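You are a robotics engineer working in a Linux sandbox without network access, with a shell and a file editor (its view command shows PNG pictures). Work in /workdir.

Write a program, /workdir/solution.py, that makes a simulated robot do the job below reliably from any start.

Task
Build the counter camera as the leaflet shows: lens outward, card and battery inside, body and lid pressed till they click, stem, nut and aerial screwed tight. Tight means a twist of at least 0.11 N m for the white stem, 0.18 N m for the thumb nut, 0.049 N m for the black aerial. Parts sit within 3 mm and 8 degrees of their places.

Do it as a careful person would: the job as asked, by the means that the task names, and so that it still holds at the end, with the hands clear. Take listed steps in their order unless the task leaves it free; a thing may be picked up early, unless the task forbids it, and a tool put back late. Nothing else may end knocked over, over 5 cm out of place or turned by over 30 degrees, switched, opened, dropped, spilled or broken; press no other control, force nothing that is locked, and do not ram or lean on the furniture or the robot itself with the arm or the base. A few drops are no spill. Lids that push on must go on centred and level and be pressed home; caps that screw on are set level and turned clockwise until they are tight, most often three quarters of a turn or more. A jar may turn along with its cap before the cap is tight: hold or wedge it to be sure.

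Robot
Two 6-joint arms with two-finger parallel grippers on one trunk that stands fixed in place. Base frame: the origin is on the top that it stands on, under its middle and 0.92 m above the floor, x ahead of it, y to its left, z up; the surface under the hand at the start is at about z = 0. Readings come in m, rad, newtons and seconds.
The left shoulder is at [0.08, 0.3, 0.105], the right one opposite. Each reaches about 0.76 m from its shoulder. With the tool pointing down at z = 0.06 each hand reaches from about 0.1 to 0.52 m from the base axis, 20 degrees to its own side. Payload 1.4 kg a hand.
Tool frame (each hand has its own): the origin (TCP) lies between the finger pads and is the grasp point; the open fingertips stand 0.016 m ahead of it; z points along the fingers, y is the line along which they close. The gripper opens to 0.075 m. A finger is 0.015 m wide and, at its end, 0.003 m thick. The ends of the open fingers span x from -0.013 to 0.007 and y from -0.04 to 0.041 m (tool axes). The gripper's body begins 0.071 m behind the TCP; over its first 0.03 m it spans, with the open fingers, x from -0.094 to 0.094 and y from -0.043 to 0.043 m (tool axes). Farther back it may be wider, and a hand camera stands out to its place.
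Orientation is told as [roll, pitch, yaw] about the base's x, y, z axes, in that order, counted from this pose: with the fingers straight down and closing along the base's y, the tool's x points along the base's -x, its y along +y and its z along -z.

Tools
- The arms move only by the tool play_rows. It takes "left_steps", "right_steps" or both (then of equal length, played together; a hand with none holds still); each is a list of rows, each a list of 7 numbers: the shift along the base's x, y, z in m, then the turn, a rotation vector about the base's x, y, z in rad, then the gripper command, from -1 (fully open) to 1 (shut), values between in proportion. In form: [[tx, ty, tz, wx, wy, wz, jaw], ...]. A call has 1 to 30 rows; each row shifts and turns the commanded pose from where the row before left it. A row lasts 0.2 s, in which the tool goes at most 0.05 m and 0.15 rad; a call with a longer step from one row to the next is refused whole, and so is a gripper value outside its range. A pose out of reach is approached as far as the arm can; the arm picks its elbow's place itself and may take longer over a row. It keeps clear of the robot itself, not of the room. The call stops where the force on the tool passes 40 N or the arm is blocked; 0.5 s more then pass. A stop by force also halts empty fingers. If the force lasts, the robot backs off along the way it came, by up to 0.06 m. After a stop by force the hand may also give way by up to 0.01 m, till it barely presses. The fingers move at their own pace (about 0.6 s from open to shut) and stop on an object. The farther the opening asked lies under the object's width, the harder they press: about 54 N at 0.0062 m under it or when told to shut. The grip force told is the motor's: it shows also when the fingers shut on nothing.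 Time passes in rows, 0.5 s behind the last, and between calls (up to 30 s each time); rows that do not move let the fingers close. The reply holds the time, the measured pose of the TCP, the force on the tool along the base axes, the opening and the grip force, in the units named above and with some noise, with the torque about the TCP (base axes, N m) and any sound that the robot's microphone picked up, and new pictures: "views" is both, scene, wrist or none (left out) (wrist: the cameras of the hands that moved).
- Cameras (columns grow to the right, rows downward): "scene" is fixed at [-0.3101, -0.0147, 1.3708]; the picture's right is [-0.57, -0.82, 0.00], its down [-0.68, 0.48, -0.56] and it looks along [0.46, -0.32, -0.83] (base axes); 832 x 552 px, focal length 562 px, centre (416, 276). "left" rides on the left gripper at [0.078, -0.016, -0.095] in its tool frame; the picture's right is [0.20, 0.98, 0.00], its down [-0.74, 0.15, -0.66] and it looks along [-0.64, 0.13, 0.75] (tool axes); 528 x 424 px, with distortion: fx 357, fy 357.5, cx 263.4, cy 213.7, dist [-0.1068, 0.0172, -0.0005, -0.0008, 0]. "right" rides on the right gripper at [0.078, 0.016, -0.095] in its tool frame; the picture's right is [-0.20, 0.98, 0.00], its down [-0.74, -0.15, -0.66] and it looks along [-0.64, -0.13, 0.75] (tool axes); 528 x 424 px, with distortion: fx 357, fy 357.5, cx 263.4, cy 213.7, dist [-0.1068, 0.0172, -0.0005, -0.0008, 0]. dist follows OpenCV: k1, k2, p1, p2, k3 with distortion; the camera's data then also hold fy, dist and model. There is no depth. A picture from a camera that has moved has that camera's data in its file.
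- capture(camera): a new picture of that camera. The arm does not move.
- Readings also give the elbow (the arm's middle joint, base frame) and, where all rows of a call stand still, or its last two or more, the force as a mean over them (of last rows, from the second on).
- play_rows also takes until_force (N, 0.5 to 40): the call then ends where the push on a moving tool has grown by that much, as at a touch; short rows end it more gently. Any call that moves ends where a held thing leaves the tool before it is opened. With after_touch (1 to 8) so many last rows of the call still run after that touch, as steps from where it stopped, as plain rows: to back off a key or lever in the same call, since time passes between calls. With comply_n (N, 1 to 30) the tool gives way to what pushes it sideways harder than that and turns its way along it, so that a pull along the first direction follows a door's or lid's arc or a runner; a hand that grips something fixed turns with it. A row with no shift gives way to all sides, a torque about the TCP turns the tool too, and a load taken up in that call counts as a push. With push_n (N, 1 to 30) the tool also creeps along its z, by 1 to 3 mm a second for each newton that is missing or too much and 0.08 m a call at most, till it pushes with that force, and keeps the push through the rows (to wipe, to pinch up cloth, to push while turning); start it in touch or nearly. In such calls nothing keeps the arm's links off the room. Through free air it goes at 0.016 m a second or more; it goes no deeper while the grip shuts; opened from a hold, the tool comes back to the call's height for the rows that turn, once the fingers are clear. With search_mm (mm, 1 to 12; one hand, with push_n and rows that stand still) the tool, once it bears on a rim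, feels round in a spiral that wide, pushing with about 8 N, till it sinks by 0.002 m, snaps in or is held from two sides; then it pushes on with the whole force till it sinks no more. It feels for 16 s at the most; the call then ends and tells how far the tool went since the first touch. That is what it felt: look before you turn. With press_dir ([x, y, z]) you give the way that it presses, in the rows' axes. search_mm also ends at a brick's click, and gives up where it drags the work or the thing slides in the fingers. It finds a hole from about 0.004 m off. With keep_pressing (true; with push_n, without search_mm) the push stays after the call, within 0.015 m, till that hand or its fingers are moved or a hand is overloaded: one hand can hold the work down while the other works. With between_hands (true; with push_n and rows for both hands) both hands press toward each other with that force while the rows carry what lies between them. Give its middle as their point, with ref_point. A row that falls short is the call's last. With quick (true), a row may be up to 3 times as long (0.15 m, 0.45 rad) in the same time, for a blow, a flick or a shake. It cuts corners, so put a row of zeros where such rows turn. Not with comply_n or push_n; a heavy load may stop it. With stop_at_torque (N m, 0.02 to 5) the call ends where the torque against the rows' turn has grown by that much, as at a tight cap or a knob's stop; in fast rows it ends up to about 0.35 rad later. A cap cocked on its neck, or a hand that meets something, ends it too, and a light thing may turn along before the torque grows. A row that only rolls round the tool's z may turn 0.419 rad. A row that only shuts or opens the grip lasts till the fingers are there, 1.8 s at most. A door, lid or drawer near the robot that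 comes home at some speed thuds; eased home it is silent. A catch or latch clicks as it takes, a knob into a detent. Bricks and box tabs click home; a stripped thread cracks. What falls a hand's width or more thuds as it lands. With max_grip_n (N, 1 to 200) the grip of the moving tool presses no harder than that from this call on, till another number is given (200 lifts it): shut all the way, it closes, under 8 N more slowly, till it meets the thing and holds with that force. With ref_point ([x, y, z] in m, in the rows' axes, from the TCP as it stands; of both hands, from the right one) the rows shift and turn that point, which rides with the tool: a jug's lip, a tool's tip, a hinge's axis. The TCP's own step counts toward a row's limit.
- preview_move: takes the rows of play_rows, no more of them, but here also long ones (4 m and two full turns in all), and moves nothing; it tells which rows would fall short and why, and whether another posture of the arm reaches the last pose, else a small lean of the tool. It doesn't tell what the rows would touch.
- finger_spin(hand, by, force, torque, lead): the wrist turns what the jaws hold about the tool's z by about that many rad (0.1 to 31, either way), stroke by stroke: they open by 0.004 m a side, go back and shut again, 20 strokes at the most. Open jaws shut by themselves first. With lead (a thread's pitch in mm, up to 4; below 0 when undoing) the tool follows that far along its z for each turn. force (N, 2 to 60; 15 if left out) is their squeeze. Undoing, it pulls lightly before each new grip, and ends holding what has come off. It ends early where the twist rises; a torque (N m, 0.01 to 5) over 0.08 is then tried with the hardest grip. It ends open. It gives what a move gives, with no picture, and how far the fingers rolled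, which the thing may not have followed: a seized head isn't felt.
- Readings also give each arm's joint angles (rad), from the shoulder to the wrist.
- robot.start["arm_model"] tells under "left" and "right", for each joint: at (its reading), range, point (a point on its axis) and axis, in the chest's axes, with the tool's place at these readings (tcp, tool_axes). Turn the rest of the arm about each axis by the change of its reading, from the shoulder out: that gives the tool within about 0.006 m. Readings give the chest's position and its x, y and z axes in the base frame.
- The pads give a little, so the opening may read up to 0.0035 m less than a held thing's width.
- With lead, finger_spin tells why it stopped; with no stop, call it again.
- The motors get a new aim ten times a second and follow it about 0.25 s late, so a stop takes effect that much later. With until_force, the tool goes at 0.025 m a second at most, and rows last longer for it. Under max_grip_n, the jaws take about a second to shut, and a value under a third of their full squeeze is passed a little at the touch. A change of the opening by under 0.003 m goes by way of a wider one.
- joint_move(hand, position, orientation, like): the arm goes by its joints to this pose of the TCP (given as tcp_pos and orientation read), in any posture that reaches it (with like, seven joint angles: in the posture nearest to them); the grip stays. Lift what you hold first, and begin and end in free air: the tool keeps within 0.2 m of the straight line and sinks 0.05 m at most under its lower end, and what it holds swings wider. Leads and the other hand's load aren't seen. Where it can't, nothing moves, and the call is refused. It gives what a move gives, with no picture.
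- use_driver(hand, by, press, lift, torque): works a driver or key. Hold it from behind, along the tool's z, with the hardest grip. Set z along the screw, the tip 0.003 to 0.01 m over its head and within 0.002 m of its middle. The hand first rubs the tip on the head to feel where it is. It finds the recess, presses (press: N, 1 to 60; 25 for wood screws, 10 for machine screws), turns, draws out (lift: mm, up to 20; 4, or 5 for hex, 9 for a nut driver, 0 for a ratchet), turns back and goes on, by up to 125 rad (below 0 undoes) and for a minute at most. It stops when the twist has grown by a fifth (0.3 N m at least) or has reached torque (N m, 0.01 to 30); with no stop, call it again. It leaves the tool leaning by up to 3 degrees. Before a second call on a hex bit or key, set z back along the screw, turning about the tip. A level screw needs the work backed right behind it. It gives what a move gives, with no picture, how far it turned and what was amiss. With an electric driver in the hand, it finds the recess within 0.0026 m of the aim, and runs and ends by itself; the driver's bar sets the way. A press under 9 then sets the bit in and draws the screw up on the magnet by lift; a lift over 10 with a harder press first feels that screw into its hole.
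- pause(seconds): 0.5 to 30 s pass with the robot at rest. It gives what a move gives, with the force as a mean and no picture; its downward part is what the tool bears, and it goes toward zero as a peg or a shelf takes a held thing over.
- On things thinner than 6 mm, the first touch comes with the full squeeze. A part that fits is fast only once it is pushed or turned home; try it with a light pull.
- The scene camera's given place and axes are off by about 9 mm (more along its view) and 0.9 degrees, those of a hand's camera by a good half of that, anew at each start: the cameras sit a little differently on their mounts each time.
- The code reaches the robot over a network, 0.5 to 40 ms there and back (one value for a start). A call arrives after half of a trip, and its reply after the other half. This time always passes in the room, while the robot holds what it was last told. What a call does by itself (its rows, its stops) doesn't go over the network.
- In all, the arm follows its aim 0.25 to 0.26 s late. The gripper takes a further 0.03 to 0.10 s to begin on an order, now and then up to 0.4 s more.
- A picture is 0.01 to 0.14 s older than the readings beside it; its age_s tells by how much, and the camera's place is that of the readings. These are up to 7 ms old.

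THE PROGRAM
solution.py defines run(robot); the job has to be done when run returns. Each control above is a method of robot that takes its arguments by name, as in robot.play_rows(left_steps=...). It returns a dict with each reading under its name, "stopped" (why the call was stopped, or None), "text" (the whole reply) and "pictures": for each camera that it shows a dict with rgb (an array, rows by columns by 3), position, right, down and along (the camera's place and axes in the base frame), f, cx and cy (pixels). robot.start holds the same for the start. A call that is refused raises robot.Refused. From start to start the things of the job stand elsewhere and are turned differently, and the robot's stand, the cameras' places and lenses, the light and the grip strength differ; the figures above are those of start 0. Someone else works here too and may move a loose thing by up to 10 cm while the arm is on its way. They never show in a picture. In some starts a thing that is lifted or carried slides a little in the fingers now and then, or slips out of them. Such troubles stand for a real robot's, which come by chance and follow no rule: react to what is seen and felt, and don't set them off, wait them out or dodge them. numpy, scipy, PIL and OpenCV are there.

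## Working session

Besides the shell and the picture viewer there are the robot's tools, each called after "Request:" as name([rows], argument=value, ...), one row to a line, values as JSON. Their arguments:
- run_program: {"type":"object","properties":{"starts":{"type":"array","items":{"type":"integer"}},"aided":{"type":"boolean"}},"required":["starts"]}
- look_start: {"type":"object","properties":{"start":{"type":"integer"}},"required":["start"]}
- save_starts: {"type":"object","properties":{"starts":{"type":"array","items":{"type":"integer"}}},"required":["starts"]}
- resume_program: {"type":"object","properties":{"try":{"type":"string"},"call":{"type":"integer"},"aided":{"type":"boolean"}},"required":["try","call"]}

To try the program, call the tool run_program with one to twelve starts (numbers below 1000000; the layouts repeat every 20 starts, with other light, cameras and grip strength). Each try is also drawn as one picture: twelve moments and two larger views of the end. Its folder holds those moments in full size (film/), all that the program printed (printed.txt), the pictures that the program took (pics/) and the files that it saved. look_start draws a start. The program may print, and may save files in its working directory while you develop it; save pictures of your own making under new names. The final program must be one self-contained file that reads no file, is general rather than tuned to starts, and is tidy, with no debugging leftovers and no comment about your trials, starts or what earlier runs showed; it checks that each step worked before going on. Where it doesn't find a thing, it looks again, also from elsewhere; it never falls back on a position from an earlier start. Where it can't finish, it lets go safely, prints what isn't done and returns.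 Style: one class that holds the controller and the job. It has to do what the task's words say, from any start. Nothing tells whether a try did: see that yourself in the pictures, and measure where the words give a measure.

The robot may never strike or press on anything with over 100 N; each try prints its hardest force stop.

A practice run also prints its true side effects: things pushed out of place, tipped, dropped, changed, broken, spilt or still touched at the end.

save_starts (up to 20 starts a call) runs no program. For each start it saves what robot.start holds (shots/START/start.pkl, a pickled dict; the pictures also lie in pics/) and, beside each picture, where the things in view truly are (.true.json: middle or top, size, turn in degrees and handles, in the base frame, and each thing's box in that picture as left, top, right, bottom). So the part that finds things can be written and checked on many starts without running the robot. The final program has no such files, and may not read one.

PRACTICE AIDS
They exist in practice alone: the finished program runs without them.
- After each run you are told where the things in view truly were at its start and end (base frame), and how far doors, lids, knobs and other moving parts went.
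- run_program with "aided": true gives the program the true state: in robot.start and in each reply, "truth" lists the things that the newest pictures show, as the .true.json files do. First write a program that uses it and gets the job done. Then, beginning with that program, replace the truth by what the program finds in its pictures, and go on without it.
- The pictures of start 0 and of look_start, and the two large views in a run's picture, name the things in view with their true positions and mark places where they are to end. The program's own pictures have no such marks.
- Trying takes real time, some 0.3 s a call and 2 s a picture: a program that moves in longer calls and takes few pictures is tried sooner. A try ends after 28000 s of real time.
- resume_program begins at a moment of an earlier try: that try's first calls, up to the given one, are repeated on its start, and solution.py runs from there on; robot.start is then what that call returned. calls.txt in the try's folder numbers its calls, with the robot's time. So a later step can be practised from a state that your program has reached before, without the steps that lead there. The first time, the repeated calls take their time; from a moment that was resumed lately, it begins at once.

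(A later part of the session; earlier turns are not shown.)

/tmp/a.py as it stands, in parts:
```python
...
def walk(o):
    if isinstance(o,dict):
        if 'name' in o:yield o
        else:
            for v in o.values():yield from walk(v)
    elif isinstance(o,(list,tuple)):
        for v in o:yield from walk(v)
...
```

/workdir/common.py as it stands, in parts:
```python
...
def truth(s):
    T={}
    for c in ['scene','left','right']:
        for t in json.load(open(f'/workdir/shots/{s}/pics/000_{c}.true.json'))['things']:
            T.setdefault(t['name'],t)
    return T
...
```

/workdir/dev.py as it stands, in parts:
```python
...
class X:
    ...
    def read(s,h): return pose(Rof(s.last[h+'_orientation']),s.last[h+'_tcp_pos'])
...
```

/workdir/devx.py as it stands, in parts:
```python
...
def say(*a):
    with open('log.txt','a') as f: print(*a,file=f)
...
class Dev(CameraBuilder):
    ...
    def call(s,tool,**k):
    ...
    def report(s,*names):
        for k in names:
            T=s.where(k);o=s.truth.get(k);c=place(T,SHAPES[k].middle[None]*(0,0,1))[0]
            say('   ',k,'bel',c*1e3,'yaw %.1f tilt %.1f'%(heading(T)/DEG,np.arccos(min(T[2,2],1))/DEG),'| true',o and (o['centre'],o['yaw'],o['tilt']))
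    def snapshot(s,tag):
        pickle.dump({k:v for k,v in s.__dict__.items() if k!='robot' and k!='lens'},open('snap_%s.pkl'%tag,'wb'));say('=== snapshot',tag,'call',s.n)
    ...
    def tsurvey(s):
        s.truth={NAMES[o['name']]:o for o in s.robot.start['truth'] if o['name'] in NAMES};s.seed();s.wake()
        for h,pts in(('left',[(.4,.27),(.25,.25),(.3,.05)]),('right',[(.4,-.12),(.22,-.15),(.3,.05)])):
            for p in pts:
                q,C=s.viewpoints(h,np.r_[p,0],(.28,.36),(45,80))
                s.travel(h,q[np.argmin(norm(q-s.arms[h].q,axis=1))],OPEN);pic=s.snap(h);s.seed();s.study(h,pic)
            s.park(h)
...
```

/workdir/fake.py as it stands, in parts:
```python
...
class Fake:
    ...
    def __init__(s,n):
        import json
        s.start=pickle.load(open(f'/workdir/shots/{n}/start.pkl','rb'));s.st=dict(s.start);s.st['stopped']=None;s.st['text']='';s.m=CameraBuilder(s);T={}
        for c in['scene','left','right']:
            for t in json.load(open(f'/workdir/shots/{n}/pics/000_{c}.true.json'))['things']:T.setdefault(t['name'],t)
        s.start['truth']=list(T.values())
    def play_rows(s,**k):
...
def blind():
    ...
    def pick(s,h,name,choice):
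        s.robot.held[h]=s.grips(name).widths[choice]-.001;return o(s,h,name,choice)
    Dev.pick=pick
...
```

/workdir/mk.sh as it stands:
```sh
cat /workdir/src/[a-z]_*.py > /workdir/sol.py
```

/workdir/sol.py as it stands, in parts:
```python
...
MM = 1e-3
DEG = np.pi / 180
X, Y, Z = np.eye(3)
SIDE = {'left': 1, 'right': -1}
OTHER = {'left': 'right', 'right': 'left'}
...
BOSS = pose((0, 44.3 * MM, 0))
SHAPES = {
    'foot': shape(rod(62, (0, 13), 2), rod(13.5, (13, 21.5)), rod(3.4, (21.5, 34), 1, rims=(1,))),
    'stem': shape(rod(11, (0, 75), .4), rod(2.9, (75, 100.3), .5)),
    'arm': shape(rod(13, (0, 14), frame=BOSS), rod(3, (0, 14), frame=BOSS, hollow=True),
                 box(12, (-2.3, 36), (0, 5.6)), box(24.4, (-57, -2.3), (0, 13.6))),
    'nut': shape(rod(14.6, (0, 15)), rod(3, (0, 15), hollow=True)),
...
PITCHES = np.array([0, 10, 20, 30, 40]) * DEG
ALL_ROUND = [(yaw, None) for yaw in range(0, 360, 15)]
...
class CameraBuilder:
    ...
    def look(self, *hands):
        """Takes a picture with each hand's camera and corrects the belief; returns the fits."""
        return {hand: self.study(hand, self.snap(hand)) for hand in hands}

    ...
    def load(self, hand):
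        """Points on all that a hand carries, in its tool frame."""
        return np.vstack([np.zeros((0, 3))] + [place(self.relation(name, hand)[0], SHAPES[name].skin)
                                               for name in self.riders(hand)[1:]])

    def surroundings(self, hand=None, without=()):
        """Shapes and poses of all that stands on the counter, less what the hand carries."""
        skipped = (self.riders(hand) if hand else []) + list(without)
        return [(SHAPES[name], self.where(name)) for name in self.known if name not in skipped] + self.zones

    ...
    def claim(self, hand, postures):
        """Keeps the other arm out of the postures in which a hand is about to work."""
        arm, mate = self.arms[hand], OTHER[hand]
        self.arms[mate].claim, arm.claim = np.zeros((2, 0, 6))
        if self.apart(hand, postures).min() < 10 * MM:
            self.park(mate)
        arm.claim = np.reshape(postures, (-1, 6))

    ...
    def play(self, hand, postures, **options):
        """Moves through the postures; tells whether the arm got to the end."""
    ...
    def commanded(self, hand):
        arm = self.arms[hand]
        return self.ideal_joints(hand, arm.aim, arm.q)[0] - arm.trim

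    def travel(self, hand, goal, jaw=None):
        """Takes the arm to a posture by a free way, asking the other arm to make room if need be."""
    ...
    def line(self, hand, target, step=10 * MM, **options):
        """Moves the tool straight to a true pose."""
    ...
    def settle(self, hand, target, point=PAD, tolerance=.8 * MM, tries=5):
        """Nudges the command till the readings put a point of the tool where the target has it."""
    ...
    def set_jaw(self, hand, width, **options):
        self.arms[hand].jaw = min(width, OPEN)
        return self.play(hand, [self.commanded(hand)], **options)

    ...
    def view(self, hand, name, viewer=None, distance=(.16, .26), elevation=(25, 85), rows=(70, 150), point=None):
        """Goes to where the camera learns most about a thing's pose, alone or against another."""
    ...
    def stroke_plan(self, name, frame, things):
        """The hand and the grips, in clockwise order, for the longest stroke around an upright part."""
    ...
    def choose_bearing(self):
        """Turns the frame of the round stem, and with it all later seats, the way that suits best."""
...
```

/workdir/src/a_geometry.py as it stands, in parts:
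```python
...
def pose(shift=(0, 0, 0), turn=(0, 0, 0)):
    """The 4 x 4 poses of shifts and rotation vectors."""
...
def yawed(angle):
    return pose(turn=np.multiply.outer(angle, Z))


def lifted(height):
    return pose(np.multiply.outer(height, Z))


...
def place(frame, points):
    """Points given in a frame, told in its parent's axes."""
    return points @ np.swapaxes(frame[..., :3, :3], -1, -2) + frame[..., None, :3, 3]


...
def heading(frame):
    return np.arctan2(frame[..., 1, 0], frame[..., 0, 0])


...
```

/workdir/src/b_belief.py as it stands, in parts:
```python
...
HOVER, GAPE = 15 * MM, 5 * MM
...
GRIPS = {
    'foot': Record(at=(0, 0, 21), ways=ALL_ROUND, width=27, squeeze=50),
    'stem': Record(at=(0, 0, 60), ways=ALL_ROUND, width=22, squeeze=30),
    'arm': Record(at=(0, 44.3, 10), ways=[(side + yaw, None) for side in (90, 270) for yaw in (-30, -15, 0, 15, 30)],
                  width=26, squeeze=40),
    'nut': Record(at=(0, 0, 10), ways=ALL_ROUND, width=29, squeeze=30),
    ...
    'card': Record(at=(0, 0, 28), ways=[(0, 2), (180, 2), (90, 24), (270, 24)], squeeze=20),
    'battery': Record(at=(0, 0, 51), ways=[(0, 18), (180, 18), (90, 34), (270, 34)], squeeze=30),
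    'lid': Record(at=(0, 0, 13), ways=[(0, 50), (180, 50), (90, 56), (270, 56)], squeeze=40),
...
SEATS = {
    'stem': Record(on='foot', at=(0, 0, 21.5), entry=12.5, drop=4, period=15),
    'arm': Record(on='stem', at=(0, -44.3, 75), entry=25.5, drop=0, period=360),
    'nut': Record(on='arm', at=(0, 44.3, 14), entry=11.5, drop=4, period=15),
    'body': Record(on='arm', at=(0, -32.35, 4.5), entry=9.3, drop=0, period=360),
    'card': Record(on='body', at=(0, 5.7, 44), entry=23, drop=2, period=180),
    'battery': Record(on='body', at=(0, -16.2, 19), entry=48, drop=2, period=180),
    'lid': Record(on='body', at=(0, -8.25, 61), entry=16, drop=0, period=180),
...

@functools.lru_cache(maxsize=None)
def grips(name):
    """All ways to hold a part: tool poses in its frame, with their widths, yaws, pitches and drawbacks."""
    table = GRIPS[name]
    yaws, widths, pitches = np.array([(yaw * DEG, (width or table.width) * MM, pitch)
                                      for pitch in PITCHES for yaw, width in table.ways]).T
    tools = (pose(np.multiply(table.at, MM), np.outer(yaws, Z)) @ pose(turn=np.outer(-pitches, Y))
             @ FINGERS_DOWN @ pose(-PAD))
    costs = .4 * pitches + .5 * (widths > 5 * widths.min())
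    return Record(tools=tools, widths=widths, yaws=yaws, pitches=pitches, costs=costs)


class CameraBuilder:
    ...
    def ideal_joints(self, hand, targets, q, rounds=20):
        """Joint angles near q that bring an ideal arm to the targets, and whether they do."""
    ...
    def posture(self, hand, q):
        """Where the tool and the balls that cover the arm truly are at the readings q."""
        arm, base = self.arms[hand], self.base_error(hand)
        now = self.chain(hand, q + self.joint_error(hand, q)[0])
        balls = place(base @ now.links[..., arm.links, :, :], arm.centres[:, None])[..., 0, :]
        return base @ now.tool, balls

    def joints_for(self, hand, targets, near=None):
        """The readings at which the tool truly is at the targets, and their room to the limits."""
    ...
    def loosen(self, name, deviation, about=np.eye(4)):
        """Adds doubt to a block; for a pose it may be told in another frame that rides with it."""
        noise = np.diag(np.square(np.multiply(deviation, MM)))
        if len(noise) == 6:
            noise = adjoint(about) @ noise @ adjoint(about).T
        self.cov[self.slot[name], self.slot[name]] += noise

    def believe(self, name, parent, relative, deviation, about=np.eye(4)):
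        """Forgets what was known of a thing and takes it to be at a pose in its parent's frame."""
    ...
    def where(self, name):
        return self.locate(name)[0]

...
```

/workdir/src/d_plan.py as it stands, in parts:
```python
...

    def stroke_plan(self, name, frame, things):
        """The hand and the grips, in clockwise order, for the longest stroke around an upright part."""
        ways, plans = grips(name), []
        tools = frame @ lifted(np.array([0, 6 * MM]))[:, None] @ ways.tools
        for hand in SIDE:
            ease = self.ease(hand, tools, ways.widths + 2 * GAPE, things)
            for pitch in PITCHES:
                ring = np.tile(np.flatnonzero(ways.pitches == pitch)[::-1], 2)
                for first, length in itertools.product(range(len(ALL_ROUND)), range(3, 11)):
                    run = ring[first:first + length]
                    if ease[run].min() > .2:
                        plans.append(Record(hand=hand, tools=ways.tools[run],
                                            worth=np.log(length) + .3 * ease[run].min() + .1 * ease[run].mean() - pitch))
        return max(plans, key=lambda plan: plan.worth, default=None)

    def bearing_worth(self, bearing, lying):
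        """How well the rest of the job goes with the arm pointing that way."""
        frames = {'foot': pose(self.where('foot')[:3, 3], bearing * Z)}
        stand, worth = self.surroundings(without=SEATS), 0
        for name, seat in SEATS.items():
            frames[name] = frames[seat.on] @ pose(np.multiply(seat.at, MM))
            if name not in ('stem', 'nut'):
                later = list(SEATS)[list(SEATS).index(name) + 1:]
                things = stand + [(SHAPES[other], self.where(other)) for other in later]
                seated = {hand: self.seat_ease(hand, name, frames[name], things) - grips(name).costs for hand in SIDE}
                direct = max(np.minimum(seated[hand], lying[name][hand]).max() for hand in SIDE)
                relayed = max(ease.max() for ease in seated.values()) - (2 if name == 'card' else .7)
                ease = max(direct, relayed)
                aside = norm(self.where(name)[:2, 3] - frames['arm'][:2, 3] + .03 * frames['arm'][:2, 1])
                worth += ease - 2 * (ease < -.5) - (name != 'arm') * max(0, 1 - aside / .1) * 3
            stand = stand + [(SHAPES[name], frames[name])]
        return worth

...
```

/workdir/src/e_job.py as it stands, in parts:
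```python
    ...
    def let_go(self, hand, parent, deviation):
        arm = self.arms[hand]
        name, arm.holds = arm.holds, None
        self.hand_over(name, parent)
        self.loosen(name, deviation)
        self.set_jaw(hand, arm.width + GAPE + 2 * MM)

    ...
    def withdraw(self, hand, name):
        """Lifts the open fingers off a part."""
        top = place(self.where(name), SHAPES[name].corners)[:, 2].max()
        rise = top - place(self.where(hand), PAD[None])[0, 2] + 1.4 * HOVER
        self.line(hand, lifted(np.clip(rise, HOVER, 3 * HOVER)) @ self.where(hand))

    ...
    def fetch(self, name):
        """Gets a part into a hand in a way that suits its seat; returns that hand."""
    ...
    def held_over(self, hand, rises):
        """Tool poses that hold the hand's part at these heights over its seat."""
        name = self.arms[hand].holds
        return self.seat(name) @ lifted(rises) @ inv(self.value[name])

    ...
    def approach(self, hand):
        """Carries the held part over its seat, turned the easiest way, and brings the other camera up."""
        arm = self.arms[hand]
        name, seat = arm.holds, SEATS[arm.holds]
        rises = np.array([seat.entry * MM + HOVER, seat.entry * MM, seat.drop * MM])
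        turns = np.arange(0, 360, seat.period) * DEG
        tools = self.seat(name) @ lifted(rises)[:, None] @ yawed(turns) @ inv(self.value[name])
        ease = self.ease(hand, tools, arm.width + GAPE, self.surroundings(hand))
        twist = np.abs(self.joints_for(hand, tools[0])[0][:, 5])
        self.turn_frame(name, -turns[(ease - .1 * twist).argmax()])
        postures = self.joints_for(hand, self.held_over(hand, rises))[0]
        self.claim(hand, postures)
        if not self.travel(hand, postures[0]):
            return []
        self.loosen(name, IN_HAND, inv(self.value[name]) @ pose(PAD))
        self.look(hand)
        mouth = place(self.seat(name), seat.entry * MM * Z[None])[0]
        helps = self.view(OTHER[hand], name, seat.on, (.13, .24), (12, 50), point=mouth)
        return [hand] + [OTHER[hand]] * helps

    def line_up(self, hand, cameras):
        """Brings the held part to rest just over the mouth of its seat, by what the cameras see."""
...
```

```bash
cd /workdir; export OMP_NUM_THREADS=1; python3 - <<'E'
p='src/b_belief.py';s=open(p).read()
s=s.replace("'battery': Record(at=(0, 0, 51)","'battery': Record(at=(0, 0, 52)").replace("entry=23, drop=2","entry=23, drop=4").replace("entry=48, drop=2","entry=48, drop=5")
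s=s.replace('''

@functools.lru_cache(maxsize=None)
def grips''','''# For each screwed part: the twist that counts as tight, and the squeeze at which the pads slip at about twice that.
THREADS = {
    'stem': Record(tight=.11, squeeze=14),
    'nut': Record(tight=.18, squeeze=16),
    'aerial': Record(tight=.049, squeeze=9),
}


@functools.lru_cache(maxsize=None)
def grips''')
open(p,'w').write(s)
E
cat >> src/e_job.py <<'E'

    def lower(self, hand):
        """Lets the held part down into its seat; tells whether it went in."""
        name = self.arms[hand].holds
        seat = SEATS[name]
        for rise in (seat.entry * MM - 5 * MM, seat.drop * MM):
            if rise >= seat.drop * MM:
                self.line(hand, self.held_over(hand, rise), 3 * MM, until_force=12)
            if self.arms[hand].holds != name or self.rise(name) > seat.entry * MM - 2.5 * MM:
                return False
        return True

    def mount(self, hand):
        """Lets go of a part that has entered its seat, and takes it to be centred there."""
        name = self.arms[hand].holds
        seat, rise = SEATS[name], max(self.rise(name), 0)
        turn = heading(inv(self.seat(name)) @ self.where(name))
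        self.let_go(hand, seat.on, np.zeros(6))
        relative, about = pose(np.multiply(seat.at, MM)) @ lifted(min(rise, seat.drop * MM)), np.eye(4)
        if name == 'arm':
            relative, about = yawed(turn) @ relative, BOSS
        self.believe(name, seat.on, relative, (.3, .3, 2.5, 8, 8, 60 if name == 'arm' else 8), about)
        self.mounted.append(name)

    def screw(self, name):
        """Turns a part clockwise, stroke by stroke, till it is down and the twist tells that it is tight."""
        thread, width = THREADS[name], GRIPS[name].width * MM
        plan = self.stroke_plan(name, pose(self.seat(name)[:3, 3]), self.surroundings(without=[name]))
        if plan is None:
            return False
        hand, count = plan.hand, len(plan.tools)

        def ring(rises):
            tools = pose(self.seat(name)[:3, 3]) @ lifted(rises * np.ones(count)) @ plan.tools
            return tools, self.joints_for(hand, tools)[0]

        above = ring(SHAPES[name].corners[:, 2].max() - GRIPS[name].at[2] * MM + 1.5 * HOVER)[1][0]
        self.claim(hand, np.vstack([above, ring(0)[1]]))
        if not self.travel(hand, above, width + 2 * GAPE + 2 * MM):
            return False
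        cameras = [hand] + [OTHER[hand]] * self.view(OTHER[hand], name, SEATS[name].on, (.15, .26), (12, 50))
        self.look(*cameras)
        self.line(hand, ring(self.rise(name))[0][0], until_force=15)
        tight = 0
        for stroke in range(30):
            rise = np.clip(self.rise(name), 0, 6 * MM)
            tools, postures = ring(rise - np.linspace(0, 1.5 * MM, count))
            self.settle(hand, tools[0], tries=3)
            self.set_jaw(hand, 0, max_grip_n=thread.squeeze)
            through = self.play(hand, postures[1:], **(dict(stop_at_torque=max(.8 * thread.tight, .06)) if rise < 1.2 * MM else {}))
            reached = norm(postures - self.arms[hand].q, axis=1).argmin()
            twist = self.call('pause', seconds=.5)[hand + '_torque'][2]
            self.set_jaw(hand, width + 2 * GAPE)
            self.play(hand, ring(rise)[1][:reached + 1][::-1])
            self.loosen(name, (0, 0, .7, 0, 0, 0))
            self.loosen('foot', (1.5, 1.5, 0, 0, 0, 20))
            if name == 'nut':
                self.loosen('arm', (0, 0, 0, 0, 0, 100), BOSS)
            self.look(*cameras)
            self.note(name, stroke, reached, twist)
            tight = tight + 1 if twist > thread.tight and self.rise(name) < MM and reached < 3 else 0
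            if tight == 2:
                break
        self.withdraw(hand, name)
        return tight == 2
E
cat >> devx.py <<'E'
def _note(s,name,*a):
    say('NOTE',name,*[round(v,3) if isinstance(v,float) else v for v in a],'rise %.1f'%(s.rise(name)*1e3),'| true',*['%s %s %s %s'%(k[:4],[round(v*1e3) for v in s.truth[k]['centre']],s.truth[k]['yaw'],s.truth[k]['tilt']) for k in dict.fromkeys([name,'arm' if 'arm' in s.mounted else name,'foot'])])
Dev.note=_note
_oc=Dev.call
def _call(s,tool,**k):
    r=_oc(s,tool,**k)
    if tool=='play_rows':
        for h in SIDE:
            if h+'_steps' in k:
                a=s.arms[h]
                with open('lag.txt','a') as f:print(s.n,h,int(bool(r['stopped'])),len(k[h+'_steps']),*np.r_[s.ideal_joints(h,a.aim,a.q)[0],a.q,a.way].round(5),*r[h+'_contact_force'],*r[h+'_torque'],file=f)
    return r
Dev.call=_call
def step(c,name):
    say('=====',name)
    if name=='arm':c.choose_bearing();say('bearing',heading(c.where('stem'))/DEG)
    h=c.fetch(name)
    if h is None:say('FAIL fetch');return False
    cams=c.approach(h);say('cams',cams)
    if not cams or not c.line_up(h,cams):say('FAIL line up');return False
    c.report(name,SEATS[name].on);c.snapshot(name+'_over')
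    if not c.lower(h):say('FAIL lower');c.look(*cams);c.note(name);return False
    c.look(*cams);c.note(name)
    if name in('body','lid'):
        for k in range(8):
            c.line(h,lifted(-.002)@c.posture(h,c.commanded(h))[0])
            click='click' in c.reply['text']
            c.loosen('foot',(.5,.5,.5,10,10,5));c.look(cams[-1]);c.note(name,k)
            if click:break
    c.mount(h);c.withdraw(h,name);c.look(*cams);c.note(name)
    if name in THREADS:c.snapshot(name+'_on');say('screw',c.screw(name))
    c.snapshot(name);return True
E
cat > solution.py <<'E'
import sys; sys.path.insert(0,'/workdir')
from devx import *
@guard
def run(robot):
    c=Dev(robot);c.tsurvey();say('missing',set(SHAPES)-set(c.known));c.snapshot('survey')
    for name in SEATS:
        if not step(c,name):break
E
python3 - <<'E'
p='/workdir/fake.py';s=open(p).read()
s=s.replace("s.start['truth']=list(T.values())","""def walk(o):
            if isinstance(o,dict):
                if 'name' in o:yield o
                else:
                    for v in o.values():yield from walk(v)
            elif isinstance(o,(list,tuple)):
                for v in o:yield from walk(v)
        f=f'/workdir/runs/005_start{n}/log.pkl'
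        if os.path.exists(f):T={**{o['name']:o for o in walk(pickle.load(open(f,'rb')))},**T}
        s.start['truth']=list(T.values())""")
s=s.replace("grips(name).widths","grips(name).widths").replace("s.grips(name)","grips(name)")
open(p,'w').write(s)
E
sed -i 's/for h,pts in((.left.,\[(.4,.27),(.25,.25),(.3,.05)\]),(.right.,\[(.4,-.12),(.22,-.15),(.3,.05)\]))/for h,pts in(("left",[(.42,.27),(.25,.3),(.16,.1),(.4,.05)]),("right",[(.42,-.12),(.24,-.22),(.14,-.08),(.3,.05)]))/' devx.py; sh mk.sh; time python3 fake.py 12; grep -v "look\|^#" /tmp/fk/log.txt | grep -v "NOTE \(stem\|nut\|aerial\) [0-9]" | cut -c1-150; tail -n 1 /tmp/fk/log.txt; grep -c . /tmp/fk/log.txt
```

```text
missing set()
=== snapshot survey call 24
===== stem
cams ['left', 'right']
    stem bel [330.   12.   86.6] yaw -70.0 tilt 0.0 | true ([0.46, 0.243, 0.059], -87.0, 0)
    foot bel [330.  12.  17.] yaw -70.0 tilt 0.0 | true ([0.33, 0.012, 0.017], -70.0, 0)
=== snapshot stem_over call 42
NOTE stem rise 4.0 | true stem [460, 243, 59] -87.0 0 foot [330, 12, 17] -70.0 0
NOTE stem rise 4.0 | true stem [460, 243, 59] -87.0 0 foot [330, 12, 17] -70.0 0
=== snapshot stem_on call 50
screw False
=== snapshot stem call 295
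===== arm
bearing -160.00000000000003
cams ['left']
    arm bel [314.8  53.6 135.5] yaw -160.0 tilt 0.0 | true ([0.361, 0.221, 0.015], 174.0, 0)
    stem bel [330.   12.   75.6] yaw -160.0 tilt 0.0 | true ([0.46, 0.243, 0.059], -87.0, 0)
=== snapshot arm_over call 309
NOTE arm rise -0.0 | true arm [361, 221, 15] 174.0 0 foot [330, 12, 17] -70.0 0
NOTE arm rise 0.0 | true arm [361, 221, 15] 174.0 0 foot [330, 12, 17] -70.0 0
=== snapshot arm call 315
===== nut
cams ['left', 'right']
    nut bel [330.  12. 136.] yaw -160.0 tilt 0.0 | true ([0.217, 0.156, 0.008], -98.0, 0)
    arm bel [314.8  53.6 107.5] yaw -160.0 tilt 0.0 | true ([0.361, 0.221, 0.015], 174.0, 0)
=== snapshot nut_over call 333
NOTE nut rise 4.0 | true nut [217, 156, 8] -98.0 0 arm [361, 221, 15] 174.0 0 foot [330, 12, 17] -70.0 0
NOTE nut rise 4.0 | true nut [217, 156, 8] -98.0 0 arm [361, 221, 15] 174.0 0 foot [330, 12, 17] -70.0 0
=== snapshot nut_on call 341
screw False
=== snapshot nut call 587
===== body
cams ['right', 'left']
    body bel [303.8  84.  153. ] yaw -160.0 tilt 0.0 | true ([0.471, -0.118, 0.036], 97.0, 0)
    arm bel [314.8  53.6 107.5] yaw -160.0 tilt 0.0 | true ([0.361, 0.221, 0.015], 174.0, 0)
=== snapshot body_over call 606
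NOTE body rise -0.0 | true body [471, -118, 36] 97.0 0 arm [361, 221, 15] 174.0 0 foot [330, 12, 17] -70.0 0
NOTE body 0 rise -2.0 | true body [471, -118, 36] 97.0 0 arm [361, 221, 15] 174.0 0 foot [330, 12, 17] -70.0 0
NOTE body 1 rise -4.0 | true body [471, -118, 36] 97.0 0 arm [361, 221, 15] 174.0 0 foot [330, 12, 17] -70.0 0
NOTE body 2 rise -6.0 | true body [471, -118, 36] 97.0 0 arm [361, 221, 15] 174.0 0 foot [330, 12, 17] -70.0 0
NOTE body 3 rise -8.0 | true body [471, -118, 36] 97.0 0 arm [361, 221, 15] 174.0 0 foot [330, 12, 17] -70.0 0
NOTE body 4 rise -10.0 | true body [471, -118, 36] 97.0 0 arm [361, 221, 15] 174.0 0 foot [330, 12, 17] -70.0 0
NOTE body 5 rise -12.0 | true body [471, -118, 36] 97.0 0 arm [361, 221, 15] 174.0 0 foot [330, 12, 17] -70.0 0
NOTE body 6 rise -14.0 | true body [471, -118, 36] 97.0 0 arm [361, 221, 15] 174.0 0 foot [330, 12, 17] -70.0 0
NOTE body 7 rise -16.0 | true body [471, -118, 36] 97.0 0 arm [361, 221, 15] 174.0 0 foot [330, 12, 17] -70.0 0
NOTE body rise 0.0 | true body [471, -118, 36] 97.0 0 arm [361, 221, 15] 174.0 0 foot [330, 12, 17] -70.0 0
=== snapshot body call 630
===== card
cams ['right', 'left']
    card bel [305.7  78.7 190.5] yaw -160.0 tilt 0.0 | true ([0.158, -0.07, 0.024], -90.0, 0)
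    body bel [303.8  84.  141.2] yaw -160.0 tilt 0.0 | true ([0.471, -0.118, 0.036], 97.0, 0)
=== snapshot card_over call 648
NOTE card rise 4.0 | true card [158, -70, 24] -90.0 0 arm [361, 221, 15] 174.0 0 foot [330, 12, 17] -70.0 0
NOTE card rise 4.0 | true card [158, -70, 24] -90.0 0 arm [361, 221, 15] 174.0 0 foot [330, 12, 17] -70.0 0
=== snapshot card call 656
===== battery
cams ['left', 'right']
    battery bel [298.2  99.3 203. ] yaw -160.0 tilt 0.0 | true ([0.185, -0.161, 0.029], -10.0, 0)
    body bel [303.8  84.  141.2] yaw -160.0 tilt 0.0 | true ([0.471, -0.118, 0.036], 97.0, 0)
=== snapshot battery_over call 675
NOTE battery rise 5.0 | true batt [185, -161, 29] -10.0 0 arm [361, 221, 15] 174.0 0 foot [330, 12, 17] -70.0 0
NOTE battery rise 5.0 | true batt [185, -161, 29] -10.0 0 arm [361, 221, 15] 174.0 0 foot [330, 12, 17] -70.0 0
=== snapshot battery call 683
===== lid
cams ['left', 'right']
    lid bel [301.   91.8 196. ] yaw -160.0 tilt 0.0 | true ([0.151, 0.081, 0.012], 180.0, 0)
    body bel [303.8  84.  141.2] yaw -160.0 tilt 0.0 | true ([0.471, -0.118, 0.036], 97.0, 0)
=== snapshot lid_over call 701
NOTE lid rise -0.0 | true lid [151, 81, 12] 180.0 0 arm [361, 221, 15] 174.0 0 foot [330, 12, 17] -70.0 0
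NOTE lid 0 rise -2.0 | true lid [151, 81, 12] 180.0 0 arm [361, 221, 15] 174.0 0 foot [330, 12, 17] -70.0 0
NOTE lid 1 rise -4.0 | true lid [151, 81, 12] 180.0 0 arm [361, 221, 15] 174.0 0 foot [330, 12, 17] -70.0 0
NOTE lid 2 rise -6.0 | true lid [151, 81, 12] 180.0 0 arm [361, 221, 15] 174.0 0 foot [330, 12, 17] -70.0 0
NOTE lid 3 rise -8.0 | true lid [151, 81, 12] 180.0 0 arm [361, 221, 15] 174.0 0 foot [330, 12, 17] -70.0 0
NOTE lid 4 rise -10.0 | true lid [151, 81, 12] 180.0 0 arm [361, 221, 15] 174.0 0 foot [330, 12, 17] -70.0 0
NOTE lid 5 rise -12.0 | true lid [151, 81, 12] 180.0 0 arm [361, 221, 15] 174.0 0 foot [330, 12, 17] -70.0 0
NOTE lid 6 rise -14.0 | true lid [151, 81, 12] 180.0 0 arm [361, 221, 15] 174.0 0 foot [330, 12, 17] -70.0 0
NOTE lid 7 rise -16.0 | true lid [151, 81, 12] 180.0 0 arm [361, 221, 15] 174.0 0 foot [330, 12, 17] -70.0 0
NOTE lid rise 0.0 | true lid [151, 81, 12] 180.0 0 arm [361, 221, 15] 174.0 0 foot [330, 12, 17] -70.0 0
=== snapshot lid call 725
===== aerial
cams ['left', 'right']
    aerial bel [313.9  56.3 223.6] yaw -160.0 tilt 0.0 | true ([0.463, 0.183, 0.052], -87.0, 0)
    body bel [303.8  84.  141.2] yaw -160.0 tilt 0.0 | true ([0.471, -0.118, 0.036], 97.0, 0)
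=== snapshot aerial_over call 744
NOTE aerial rise 4.0 | true aeri [463, 183, 52] -87.0 0 arm [361, 221, 15] 174.0 0 foot [330, 12, 17] -70.0 0
NOTE aerial rise 4.0 | true aeri [463, 183, 52] -87.0 0 arm [361, 221, 15] 174.0 0 foot [330, 12, 17] -70.0 0
=== snapshot aerial_on call 752
FAKE limit [ 859.9  188.6  831.7 1573.4 1852.5  542. ]
FAKE limit [ 865.9  235.   810.8 1615.9 1895.5  642. ]
FAKE limit [ 871.9  281.3  790.  1658.5 1938.5  741.9]
FAKE limit [ 875.5  309.1  777.5 1684.  1964.4  801.9]
FAKE limit [ 875.5  309.1  777.5 1684.  1964.4  801.9]
screw False
=== snapshot aerial call 997
=== snapshot aerial call 997
872
real	0m38.515s
user	0m37.586s
sys	0m0.773s
```

```bash
cd /workdir; export OMP_NUM_THREADS=1; python3 - <<'E'
p='src/d_plan.py';s=open(p).read()
a=s.index("    def stroke_plan");b=s.index("    def bearing_worth")
s=s[:a]+'''    def stroke_plan(self, name):
        """The hand and the tool poses, in clockwise order, for the longest stroke around a part on its seat."""
        ways, things, plans = grips(name), self.surroundings(without=[name]), []
        over = SHAPES[name].corners[:, 2].max() - GRIPS[name].at[2] * MM + 1.3 * HOVER
        tools = pose(self.seat(name)[:3, 3]) @ lifted(np.array([0, 5 * MM, over]))[:, None] @ ways.tools
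        for hand in SIDE:
            ease, access = (self.ease(hand, poses, ways.widths + 2 * GAPE, things) for poses in (tools[:2], tools[2:]))
            for pitch in PITCHES:
                ring = np.tile(np.flatnonzero(ways.pitches == pitch)[::-1], 2)
                for first, length in itertools.product(range(len(ALL_ROUND)), range(3, 11)):
                    run = ring[first:first + length]
                    if ease[run].min() > .2 and access[run].max() > 0:
                        worth = np.log(length) + .3 * ease[run].min() + .1 * ease[run].mean() - pitch
                        plans.append(Record(hand=hand, tools=ways.tools[run], over=over, door=access[run].argmax(),
                                            worth=worth))
        return max(plans, key=lambda plan: plan.worth, default=None)

'''+s[b:]
open(p,'w').write(s)
p='src/e_job.py';s=open(p).read()
s=s.replace("self.stroke_plan(name, pose(self.seat(name)[:3, 3]), self.surroundings(without=[name]))","self.stroke_plan(name)")
s=s.replace("above = ring(SHAPES[name].corners[:, 2].max() - GRIPS[name].at[2] * MM + 1.5 * HOVER)[1][0]","above = ring(plan.over)[1][plan.door]")
s=s.replace("""        self.line(hand, ring(self.rise(name))[0][0], until_force=15)
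        tight = 0
""","""        self.line(hand, ring(self.rise(name))[0][plan.door], until_force=15)
        self.play(hand, ring(self.rise(name))[1][plan.door::-1])
        tight = 0
""")
s=s.replace("""        self.withdraw(hand, name)
        return tight == 2""","""        self.play(hand, ring(0)[1][:plan.door + 1])
        self.line(hand, ring(plan.over)[0][plan.door])
        return tight == 2""")
s=s.replace("mouth = place(self.seat(name), seat.entry * MM * Z[None])[0]","mouth = place(self.seat(name), np.array([[*GRIPS[name].at[:2], seat.entry]]) * MM)[0]")
s=s.replace("for stroke in range(30):","for stroke in range(18):")
open(p,'w').write(s)
E
sh mk.sh; python3 fake.py 12; grep "FAKE\|FAIL\|cams\|Error" /tmp/fk/log.txt | cut -c1-150
```

```text
cams ['left', 'right']
cams ['left', 'right']
cams ['left', 'right']
cams ['right', 'left']
cams ['right', 'left']
cams ['left', 'right']
cams ['left', 'right']
cams ['left', 'right']
```

Request:
run_program(starts=[12,8], aided=true)

```text
start 12: the program ran to its end; ended at 76 s after 60 calls; force stops 0; side effects: none; picture: runs/008_start12/film.png
truly, at the start (base frame, m): round black foot middle [0.33, 0.012, 0.017], turned -70.0 degrees; grey arm middle [0.361, 0.221, 0.015], turned 174.0 degrees; red memory card middle [0.158, -0.07, 0.024], turned -90.0 degrees; white stem middle [0.46, 0.243, 0.059], turned -87.0 degrees; thumb nut middle [0.217, 0.156, 0.008], turned -98.0 degrees; white camera body middle [0.471, -0.118, 0.036], turned 97.0 degrees; grey lid middle [0.151, 0.081, 0.012], turned 180.0 degrees; black aerial middle [0.463, 0.183, 0.052], turned -87.0 degrees; blue parts board middle [0.376, 0.209, 0.01], turned -87.0 degrees; green tray middle [0.527, -0.387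, 0.008], turned -90.0 degrees; small green bag middle [0.298, -0.47, 0.049], its own corners [[0.194, -0.388, 0.049], [0.184, -0.538, 0.049], [0.384, -0.551, 0.048], [0.394, -0.401, 0.048]], 100% lying open; small red bag middle [0.296, -0.467, 0.045], its own corners [[0.187, -0.392, 0.044], [0.186, -0.542, 0.045], [0.386, -0.542, 0.044], [0.387, -0.392, 0.044]], 100% lying open; small red bag middle [0.297, -0.469, 0.041], its own corners [[0.187, -0.394, 0.041], [0.188, -0.544, 0.041], [0.388, -0.544, 0.04], [0.387, -0.394, 0.04]], 100% lying open; small blue bag middle [0.294, -0.468, 0.037], its own corners [[0.185, -0.394, 0.037], [0.185, -0.544, 0.036], [0.385, -0.543, 0.036], [0.385, -0.393, 0.036]], 100% lying open; small red bag middle [0.293, -0.465, 0.033], its own corners [[0.178, -0.399, 0.032], [0.189, -0.548, 0.032], [0.389, -0.533, 0.032], [0.377, -0.384, 0.032]], 100% lying open; small red bag middle [0.294, -0.481, 0.051], its own corners [[0.19, -0.398, 0.051], [0.179, -0.547, 0.051], [0.379, -0.562, 0.05], [0.389, -0.412, 0.051]], 100% lying open
truly, at the end (base frame, m): round black foot middle [0.33, 0.012, 0.017], turned -70.0 degrees; grey arm middle [0.361, 0.221, 0.015], turned 174.0 degrees; red memory card middle [0.158, -0.07, 0.024], turned -90.0 degrees; white stem middle [0.46, 0.243, 0.059], turned -87.0 degrees; thumb nut middle [0.217, 0.156, 0.008], turned -98.0 degrees; white camera body middle [0.471, -0.118, 0.036], turned 97.0 degrees; grey lid middle [0.151, 0.081, 0.012], turned 180.0 degrees; black aerial middle [0.463, 0.183, 0.052], turned -87.0 degrees; blue parts board middle [0.376, 0.209, 0.01], turned -87.0 degrees; small green bag middle [0.298, -0.47, 0.049], its own corners [[0.194, -0.388, 0.049], [0.184, -0.538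, 0.049], [0.384, -0.551, 0.048], [0.394, -0.401, 0.048]], 100% lying open; small red bag middle [0.296, -0.467, 0.045], its own corners [[0.187, -0.392, 0.044], [0.186, -0.542, 0.045], [0.386, -0.542, 0.044], [0.387, -0.392, 0.044]], 100% lying open; small red bag middle [0.294, -0.481, 0.051], its own corners [[0.19, -0.398, 0.051], [0.179, -0.547, 0.051], [0.379, -0.562, 0.05], [0.389, -0.412, 0.051]], 100% lying open; small blue bag middle [0.296, -0.48, 0.047], its own corners [[0.19, -0.4, 0.047], [0.183, -0.55, 0.047], [0.383, -0.559, 0.046], [0.39, -0.409, 0.046]], 100% lying open; small red bag middle [0.297, -0.469, 0.041], its own corners [[0.187, -0.394, 0.041], [0.188, -0.544, 0.041], [0.388, -0.544, 0.04], [0.387, -0.394, 0.04]], 100% lying open; small blue bag middle [0.294, -0.468, 0.037], its own corners [[0.185, -0.394, 0.037], [0.185, -0.544, 0.036], [0.385, -0.543, 0.036], [0.385, -0.393, 0.036]], 100% lying open; small green bag middle [0.296, -0.48, 0.043], its own corners [[0.18, -0.415, 0.043], [0.193, -0.564, 0.042], [0.392, -0.548, 0.042], [0.38, -0.398, 0.042]], 100% lying open
truly, parts that move: stationery drawer slides from 0 (shut) to 250 (open) mm: 0 at the start, 0 to 0 on the way, 0 at the end; spares drawer slides from 0 (shut) to 250 (open) mm: 0 at the start, 0 to 0 on the way, 0 at the end

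start 8: the program ran to its end; ended at 67 s after 47 calls; force stops 0; side effects: cam stem is still touched; picture: runs/008_start8/film.png
truly, at the start (base frame, m): round black foot middle [0.195, 0.018, 0.017], turned -160.0 degrees; grey arm middle [0.371, 0.116, 0.013], turned 1.0 degrees; red memory card middle [0.229, -0.207, 0.024], turned -77.0 degrees; orange battery middle [0.345, -0.03, 0.029], turned 30.0 degrees; white stem middle [0.447, 0.229, 0.059], turned -85.0 degrees; thumb nut middle [0.528, 0.319, 0.008], turned -129.0 degrees; white camera body middle [0.456, -0.095, 0.036], turned -132.0 degrees; grey lid middle [0.328, -0.099, 0.012], turned -134.0 degrees; black aerial middle [0.452, 0.169, 0.052], turned -85.0 degrees; blue parts board middle [0.365, 0.192, 0.01], turned -85.0 degrees; green tray middle [0.527, -0.387, 0.008], turned -90.0 degrees; blue parts block middle [0.254, -0.201, 0.01], turned -77.0 degrees; small green bag middle [0.298, -0.47, 0.049], its own corners [[0.194, -0.388, 0.049], [0.184, -0.538, 0.049], [0.384, -0.551, 0.048], [0.394, -0.401, 0.048]], 100% lying open; small red bag middle [0.296, -0.467, 0.045], its own corners [[0.187, -0.392, 0.044], [0.186, -0.542, 0.045], [0.386, -0.542, 0.044], [0.387, -0.392, 0.044]], 100% lying open; small red bag middle [0.297, -0.469, 0.041], its own corners [[0.187, -0.394, 0.041], [0.188, -0.544, 0.041], [0.388, -0.544, 0.04], [0.387, -0.394, 0.04]], 100% lying open; small blue bag middle [0.294, -0.468, 0.037], its own corners [[0.185, -0.394, 0.037], [0.185, -0.544, 0.036], [0.385, -0.543, 0.036], [0.385, -0.393, 0.036]], 100% lying open
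truly, at the end (base frame, m): round black foot middle [0.195, 0.018, 0.017], turned -160.0 degrees; grey arm middle [0.371, 0.116, 0.013], turned 1.0 degrees; red memory card middle [0.229, -0.207, 0.024], turned -77.0 degrees; orange battery middle [0.345, -0.03, 0.029], turned 30.0 degrees; white stem middle [0.197, 0.016, 0.085], turned -146.0 degrees; thumb nut middle [0.528, 0.319, 0.008], turned -129.0 degrees; white camera body middle [0.456, -0.095, 0.036], turned -132.0 degrees; grey lid middle [0.328, -0.099, 0.012], turned -134.0 degrees; black aerial middle [0.452, 0.169, 0.052], turned -85.0 degrees; small green bag middle [0.298, -0.47, 0.049], its own corners [[0.194, -0.388, 0.049], [0.184, -0.538, 0.049], [0.384, -0.551, 0.048], [0.394, -0.401, 0.048]], 100% lying open; small red bag middle [0.296, -0.467, 0.045], its own corners [[0.187, -0.392, 0.044], [0.186, -0.542, 0.045], [0.386, -0.542, 0.044], [0.387, -0.392, 0.044]], 100% lying open; small red bag middle [0.294, -0.481, 0.051], its own corners [[0.19, -0.398, 0.051], [0.179, -0.547, 0.051], [0.379, -0.562, 0.05], [0.389, -0.412, 0.051]], 100% lying open; small blue bag middle [0.296, -0.48, 0.047], its own corners [[0.19, -0.4, 0.047], [0.183, -0.55, 0.047], [0.383, -0.559, 0.046], [0.39, -0.409, 0.046]], 100% lying open; small red bag middle [0.297, -0.469, 0.041], its own corners [[0.187, -0.394, 0.041], [0.188, -0.544, 0.041], [0.388, -0.544, 0.04], [0.387, -0.394, 0.04]], 100% lying open; small blue bag middle [0.294, -0.468, 0.037], its own corners [[0.185, -0.394, 0.037], [0.185, -0.544, 0.036], [0.385, -0.543, 0.036], [0.385, -0.393, 0.036]], 100% lying open; small green bag middle [0.296, -0.48, 0.043], its own corners [[0.18, -0.415, 0.043], [0.193, -0.564, 0.042], [0.392, -0.548,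 0.042], [0.38, -0.398, 0.042]], 100% lying open
truly, parts that move: stationery drawer slides from 0 (shut) to 250 (open) mm: 0 at the start, 0 to 0 on the way, 0 at the end; spares drawer slides from 0 (shut) to 250 (open) mm: 0 at the start, 0 to 0 on the way, 0 at the end
```

```bash
cd /workdir; for s in 12 8; do echo "--- $s"; grep -v "^#\|snapshot" runs/008_start$s/log.txt | cut -c1-150 | head -90; done
```

```text
--- 12
missing set()
===== stem
FAIL fetch
--- 8
missing set()
===== stem
cams ['left']
    stem bel [195.8  16.   86.6] yaw -160.1 tilt 0.2 | true ([0.196, 0.017, 0.087], -146.0, 1)
    foot bel [195.6  16.   16.1] yaw -160.0 tilt 0.2 | true ([0.195, 0.018, 0.017], -160.0, 0)
FAIL lower
NOTE stem rise 13.3 | true stem [197, 16, 85] -146.0 1 foot [195, 18, 17] -160.0 0
```

```bash
cd /workdir; sed -n '/===== stem/,$p' runs/008_start12/log.txt | cut -c1-230 | head -14; echo; sed -n '/===== stem/,$p' runs/008_start8/log.txt | cut -c1-250
```

```text
===== stem
#25 t37 play_r l n10 [460.1 246.  115.4] F[-4.  0. -2.] M0.03 w38.1 g0  
#26   look l left:91/86/0 boar:30/89/3 body:16/87/1 stem:98/89/3 aeri:82/95/2 leaf:21/87/2
#27 t38 play_r l n1 [461.  244.6 114.7] F[-2. -0. -0.] M0.01 w38.1 g0  
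#28 t41 play_r l n5 [459.3 244.9  67.3] F[1. 0. 1.] M0.02 w38.1 g0 {'until_force': 15} 
#29   look l left:90/84/0 boar:55/72/7 arm:15/19/4! stem:98/85/32! aeri:49/46/3! leaf:13/97/8
#30 t42 play_r l n5 [456.5 245.1 112.2] F[-3. -0. -1.] M-0.01 w38.1 g0  
#31 t44 play_r l n3 [459.5 244.1 114.4] F[-1.  1. -2.] M-0.05 w38.1 g0  
#32   look l left:90/87/0 boar:30/89/3 body:37/75/3 aeri:82/96/2 leaf:21/95/2 stem:98/89/0
#33 t45 play_r l n1 [459.  244.3 113.5] F[2. 1. 1.] M0.02 w38.1 g0  
#34 t48 play_r l n5 [458.8 244.3  67.3] F[ 1. -0. -0.] M-0.02 w38.1 g0 {'until_force': 15} 
#35   look l left:90/83/0 boar:55/68/1 arm:15/26/3! stem:98/89/35! aeri:49/46/1! leaf:13/97/8
#36 t49 play_r l n5 [457.8 244.4 112.7] F[-4.  0. -2.] M-0.02 w38.1 g0  
#37 t51 play_r l n3 [459.4 244.  112.9] F[-4.  1. -3.] M-0.02 w38.1 g0  

===== stem
#25 t42 play_r l n14 [446.9 232.5 114. ] F[-2. -0. -0.] M0.03 w37.6 g0  
#26   look l left:92/93/1 boar:32/87/22 arm:153/93/26 body:132/87/23 stem:89/89/30! aeri:57/95/28 batt:71/99/5 lid:22/71/3
#27 t47 play_r l n16 [448.9 229.2 116. ] F[-1.  1. -0.] M0.00 w37.6 g0  
#28   look l left:91/86/0 boar:22/81/20 aeri:81/91/3 nut:55/86/10 leaf:12/81/4 stem:98/80/0
#29 t48 play_r l n1 [448.7 227.5 114.3] F[1. 0. 0.] M0.01 w37.6 g0  
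#30 t50 play_r l n5 [446.8 229.1  69.2] F[0. 0. 0.] M-0.07 w37.6 g0 {'until_force': 15} 
#31   look l left:91/81/0 boar:26/96/4 stem:99/91/9 aeri:81/90/0 nut:55/86/1
#32 t52 play_r l n1 [447.4 230.9  68.2] F[2. 0. 2.] M-0.05 w21.0 g26 {'max_grip_n': 30} 
#33 t53 play_r l n4 [446.4 231.   96.1] F[-5. -1. -3.] M-0.04 w20.9 g27  
#34 t58 play_r l n19 [199.1  17.8 106.6] F[ 1. -2.  0.] M0.00 w20.9 g26  
#35   look l foot:85/81/8 stem:78/88/0 body:299/79/2 arm:22/83/3 bloc:57/85/4 lid:29/86/4 batt:71/96/2
cams ['left']
#36   look l foot:85/81/2 stem:78/87/0 body:298/79/1 arm:22/83/0 bloc:57/83/1 lid:29/93/1 batt:71/96/1
#37 t60 play_r l n3 [196.1  17.4  98.6] F[ 0. -2.  1.] M0.00 w20.9 g27  
#38   look l foot:69/92/2 stem:78/85/0 body:257/81/3 arm:18/87/0 bloc:44/80/1 lid:25/88/0 batt:71/93/1
#39 t61 play_r l n2 [195.9  17.3  94.5] F[ 1. -1. -1.] M0.02 w20.9 g26  
#40 t62 play_r l n1 [195.9  17.3  94.5] F[ 1. -0.  0.] M-0.04 w20.9 g27  
#41 t63 play_r l n1 [195.8  17.3  95. ] F[ 0.  2. -2.] M0.02 w20.9 g27  
#42 t64 play_r l n1 [195.3  17.   94.9] F[-1.  0.  0.] M-0.02 w20.9 g27  
#43 t64 play_r l n1 [195.8  16.   96.6] F[ 0.  2. -2.] M-0.06 w20.9 g27  
#44 t65 play_r l n1 [195.9  16.9  96.2] F[-1.  3. -3.] M0.00 w20.9 g27  
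#45   look l foot:70/88/1 stem:78/84/0 body:256/83/2 arm:15/98/0 bloc:44/76/0 lid:29/89/0 batt:71/96/1
    stem bel [195.8  16.   86.6] yaw -160.1 tilt 0.2 | true ([0.196, 0.017, 0.087], -146.0, 1)
    foot bel [195.6  16.   16.1] yaw -160.0 tilt 0.2 | true ([0.195, 0.018, 0.017], -160.0, 0)
=== snapshot stem_over call 45
#46 t66 play_r l n3 [196.   15.8  93.8] F[-2.  2.  1.] M-0.04 w20.9 g27 {'until_force': 12} 
FAIL lower
#47   look l foot:70/90/0 stem:78/84/0 body:259/80/0 arm:12/84/0 bloc:44/83/0 lid:29/82/0 batt:71/94/0
NOTE stem rise 13.3 | true stem [197, 16, 85] -146.0 1 foot [195, 18, 17] -160.0 0
```

```bash
cd /workdir; export OMP_NUM_THREADS=1; cat > /tmp/a.py <<'E'
import numpy as np
np.set_printoptions(linewidth=200,suppress=True,precision=1)
for s in (8,12):
    R=[l.split() for l in open(f'/workdir/runs/008_start{s}/lag.txt')]
    prev={}
    for r in R:
        v=np.array(r[4:],float);c,q=v[:6],v[6:12]
        if r[1] in prev and r[1]=='left' and (s==8 or int(r[0])<32):
            print(r[0].rjust(3),r[3].rjust(2),'dcmd',' '.join('%6.0f'%x for x in (c-prev[r[1]][0])*1e3),' dq',' '.join('%6.0f'%x for x in (q-prev[r[1]][1])*1e3),' err',' '.join('%5.1f'%x for x in (q-c)*1e3))
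        prev[r[1]]=c,q
E
python3 /tmp/a.py
```

```text
  2 12 dcmd   -256   -710    390   -297      3     -9  dq   -248   -703    380   -286      9     -6  err   7.0  -0.6  -3.5   7.7   6.6   2.5
  7  6 dcmd    248    102    -34    196    -76    -88  dq    240     99    -27    187    -76    -81  err  -1.7  -3.4   3.1  -0.6   7.1   8.8
  9 17 dcmd    244   -203    473     57    279  -1584  dq    244   -195    462     58    269  -1588  err  -1.5   4.8  -7.5   0.8  -3.4   4.1
 11 18 dcmd    388    217   -190      2   -529   2436  dq    389    207   -178      2   -522   2432  err  -0.0  -5.4   4.5   0.6   3.2   0.4
 13  7 dcmd    -44     11   -220   -272    235    -33  dq    -36      9   -220   -268    232    -22  err   8.4  -7.2   4.7   4.6   0.3  11.2
 15 10 dcmd   -836   -127    -28     18     90   -732  dq   -841   -106    -43     20     88   -740  err   3.1  13.6 -10.4   7.5  -2.3   2.6
 25 14 dcmd    379    658   -278     55   -329  -1018  dq    373    639   -264     49   -325  -1019  err  -2.3  -5.9   4.0   1.1   1.1   2.0
 27 16 dcmd     42     88   -119     15    301   1065  dq     45     87   -124     12    300   1058  err   0.4  -7.7  -0.5  -1.9   0.4  -4.6
 29  1 dcmd     -8     -4     -2     10      1     -2  dq     -9      0     -1      6     -0     -1  err  -0.3  -4.0   0.6  -6.0  -1.2  -3.1
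 30  5 dcmd     -3     -5    186   -181      0      2  dq      1     -2    183   -170      3      7  err   3.7  -1.1  -2.6   5.1   1.3   2.6
 32  1 dcmd      0      0      0      0      0      0  dq     -4     -2      4     -4     -2     -1  err  -0.4  -3.3   1.1   1.6  -0.8   1.5
 33  4 dcmd     -2     -4   -117    120     -1      0  dq     -1      1   -111    115     -0     -0  err   0.7   1.5   7.0  -3.5  -0.1   0.7
 34 19 dcmd    948   -345    398    -70    -23   -106  dq    941   -339    391    -68    -23   -115  err  -5.7   7.8  -0.3  -1.0  -0.4  -8.6
 37  3 dcmd      5      2     39    -36      2     -2  dq      8     -5     44    -37      2      9  err  -2.2   1.1   4.5  -2.3  -0.2   2.2
 39  2 dcmd     -1      1     16    -17     -1      0  dq     -1      2     13    -15     -2     -1  err  -2.7   1.8   2.2  -0.4  -1.4   0.3
 40  1 dcmd      2     -2     -2      0      1     -0  dq      0      0      0      0      0      0  err  -4.4   3.4   4.2  -0.7  -2.7   0.6
 41  1 dcmd      2     -2     -2      0      1     -0  dq      3     -0     -2      2      2     -3  err  -3.4   4.8   4.5   1.1  -1.6  -2.2
 42  1 dcmd     -1     -1     -0     -2     -1      3  dq      0      0      0     -0     -3      2  err  -2.5   6.5   5.0   2.3  -3.3  -2.6
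 43  1 dcmd     -1     -2     -1     -1      1      1  dq      1     -5     -1     -3      2     -1  err  -0.4   3.2   4.4   0.4  -2.4  -3.9
 44  1 dcmd     -2      3      1      2     -1      1  dq     -4      1      0      3     -1      0  err  -2.1   1.5   4.3   1.5  -2.5  -5.0
 46  3 dcmd     -2      4     26    -28     -1     -0  dq      2     -3     15    -19      1      1  err   2.4  -6.0  -7.0   9.8  -0.6  -4.2
  2 12 dcmd   -257   -709    380   -282      5     -6  dq   -253   -697    361   -263      5     -7  err   5.1   4.0  -6.0  10.6  -0.4  -0.7
  7  6 dcmd    246     99    -28    194    -77    -91  dq    237     95    -25    184    -71    -86  err  -4.2   0.6  -2.7   1.3   4.8   4.4
  9  8 dcmd   -195   -301    414     56    -91    460  dq   -190   -300    414     50    -91    449  err   1.3   1.9  -2.4  -4.6   4.6  -6.9
 11  6 dcmd    412    229     53    -33   -319    374  dq    413    222     49    -24   -316    389  err   2.3  -4.4  -6.6   4.6   7.6   8.5
 13  7 dcmd    116     85   -155   -449     53   -127  dq    114     85   -147   -446     47   -129  err   0.4  -4.3   1.4   7.6   1.4   6.2
 15 10 dcmd   -579   -111   -285    232    433   -616  dq   -579   -103   -279    216    427   -621  err   0.5   3.4   7.1  -8.9  -4.7   0.5
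 25 10 dcmd    416    734   -403     59    -88   -542  dq    412    725   -410     68    -80   -537  err  -3.3  -5.3   0.5  -0.8   3.2   4.9
 27  1 dcmd     -0     -6      6     -2     -4     -3  dq      0     -1      2     -2     -4     -1  err  -2.9  -0.8  -4.0  -0.5   3.9   6.6
 28  5 dcmd      1     -3    183   -180      0      1  dq      1      1    186   -177      0     -0  err  -2.6   3.6  -0.8   2.3   4.3   5.7
 30  5 dcmd     -3      4   -180    181      4      5  dq     -2     -5   -171    176     -0     -2  err  -1.9  -5.4   8.2  -2.7  -0.4  -1.8
 31  3 dcmd      2      1     -6     -2     -2    -10  dq      4      5    -16      3      2     -5  err   0.2  -1.8  -1.0   1.9   3.4   3.0
```

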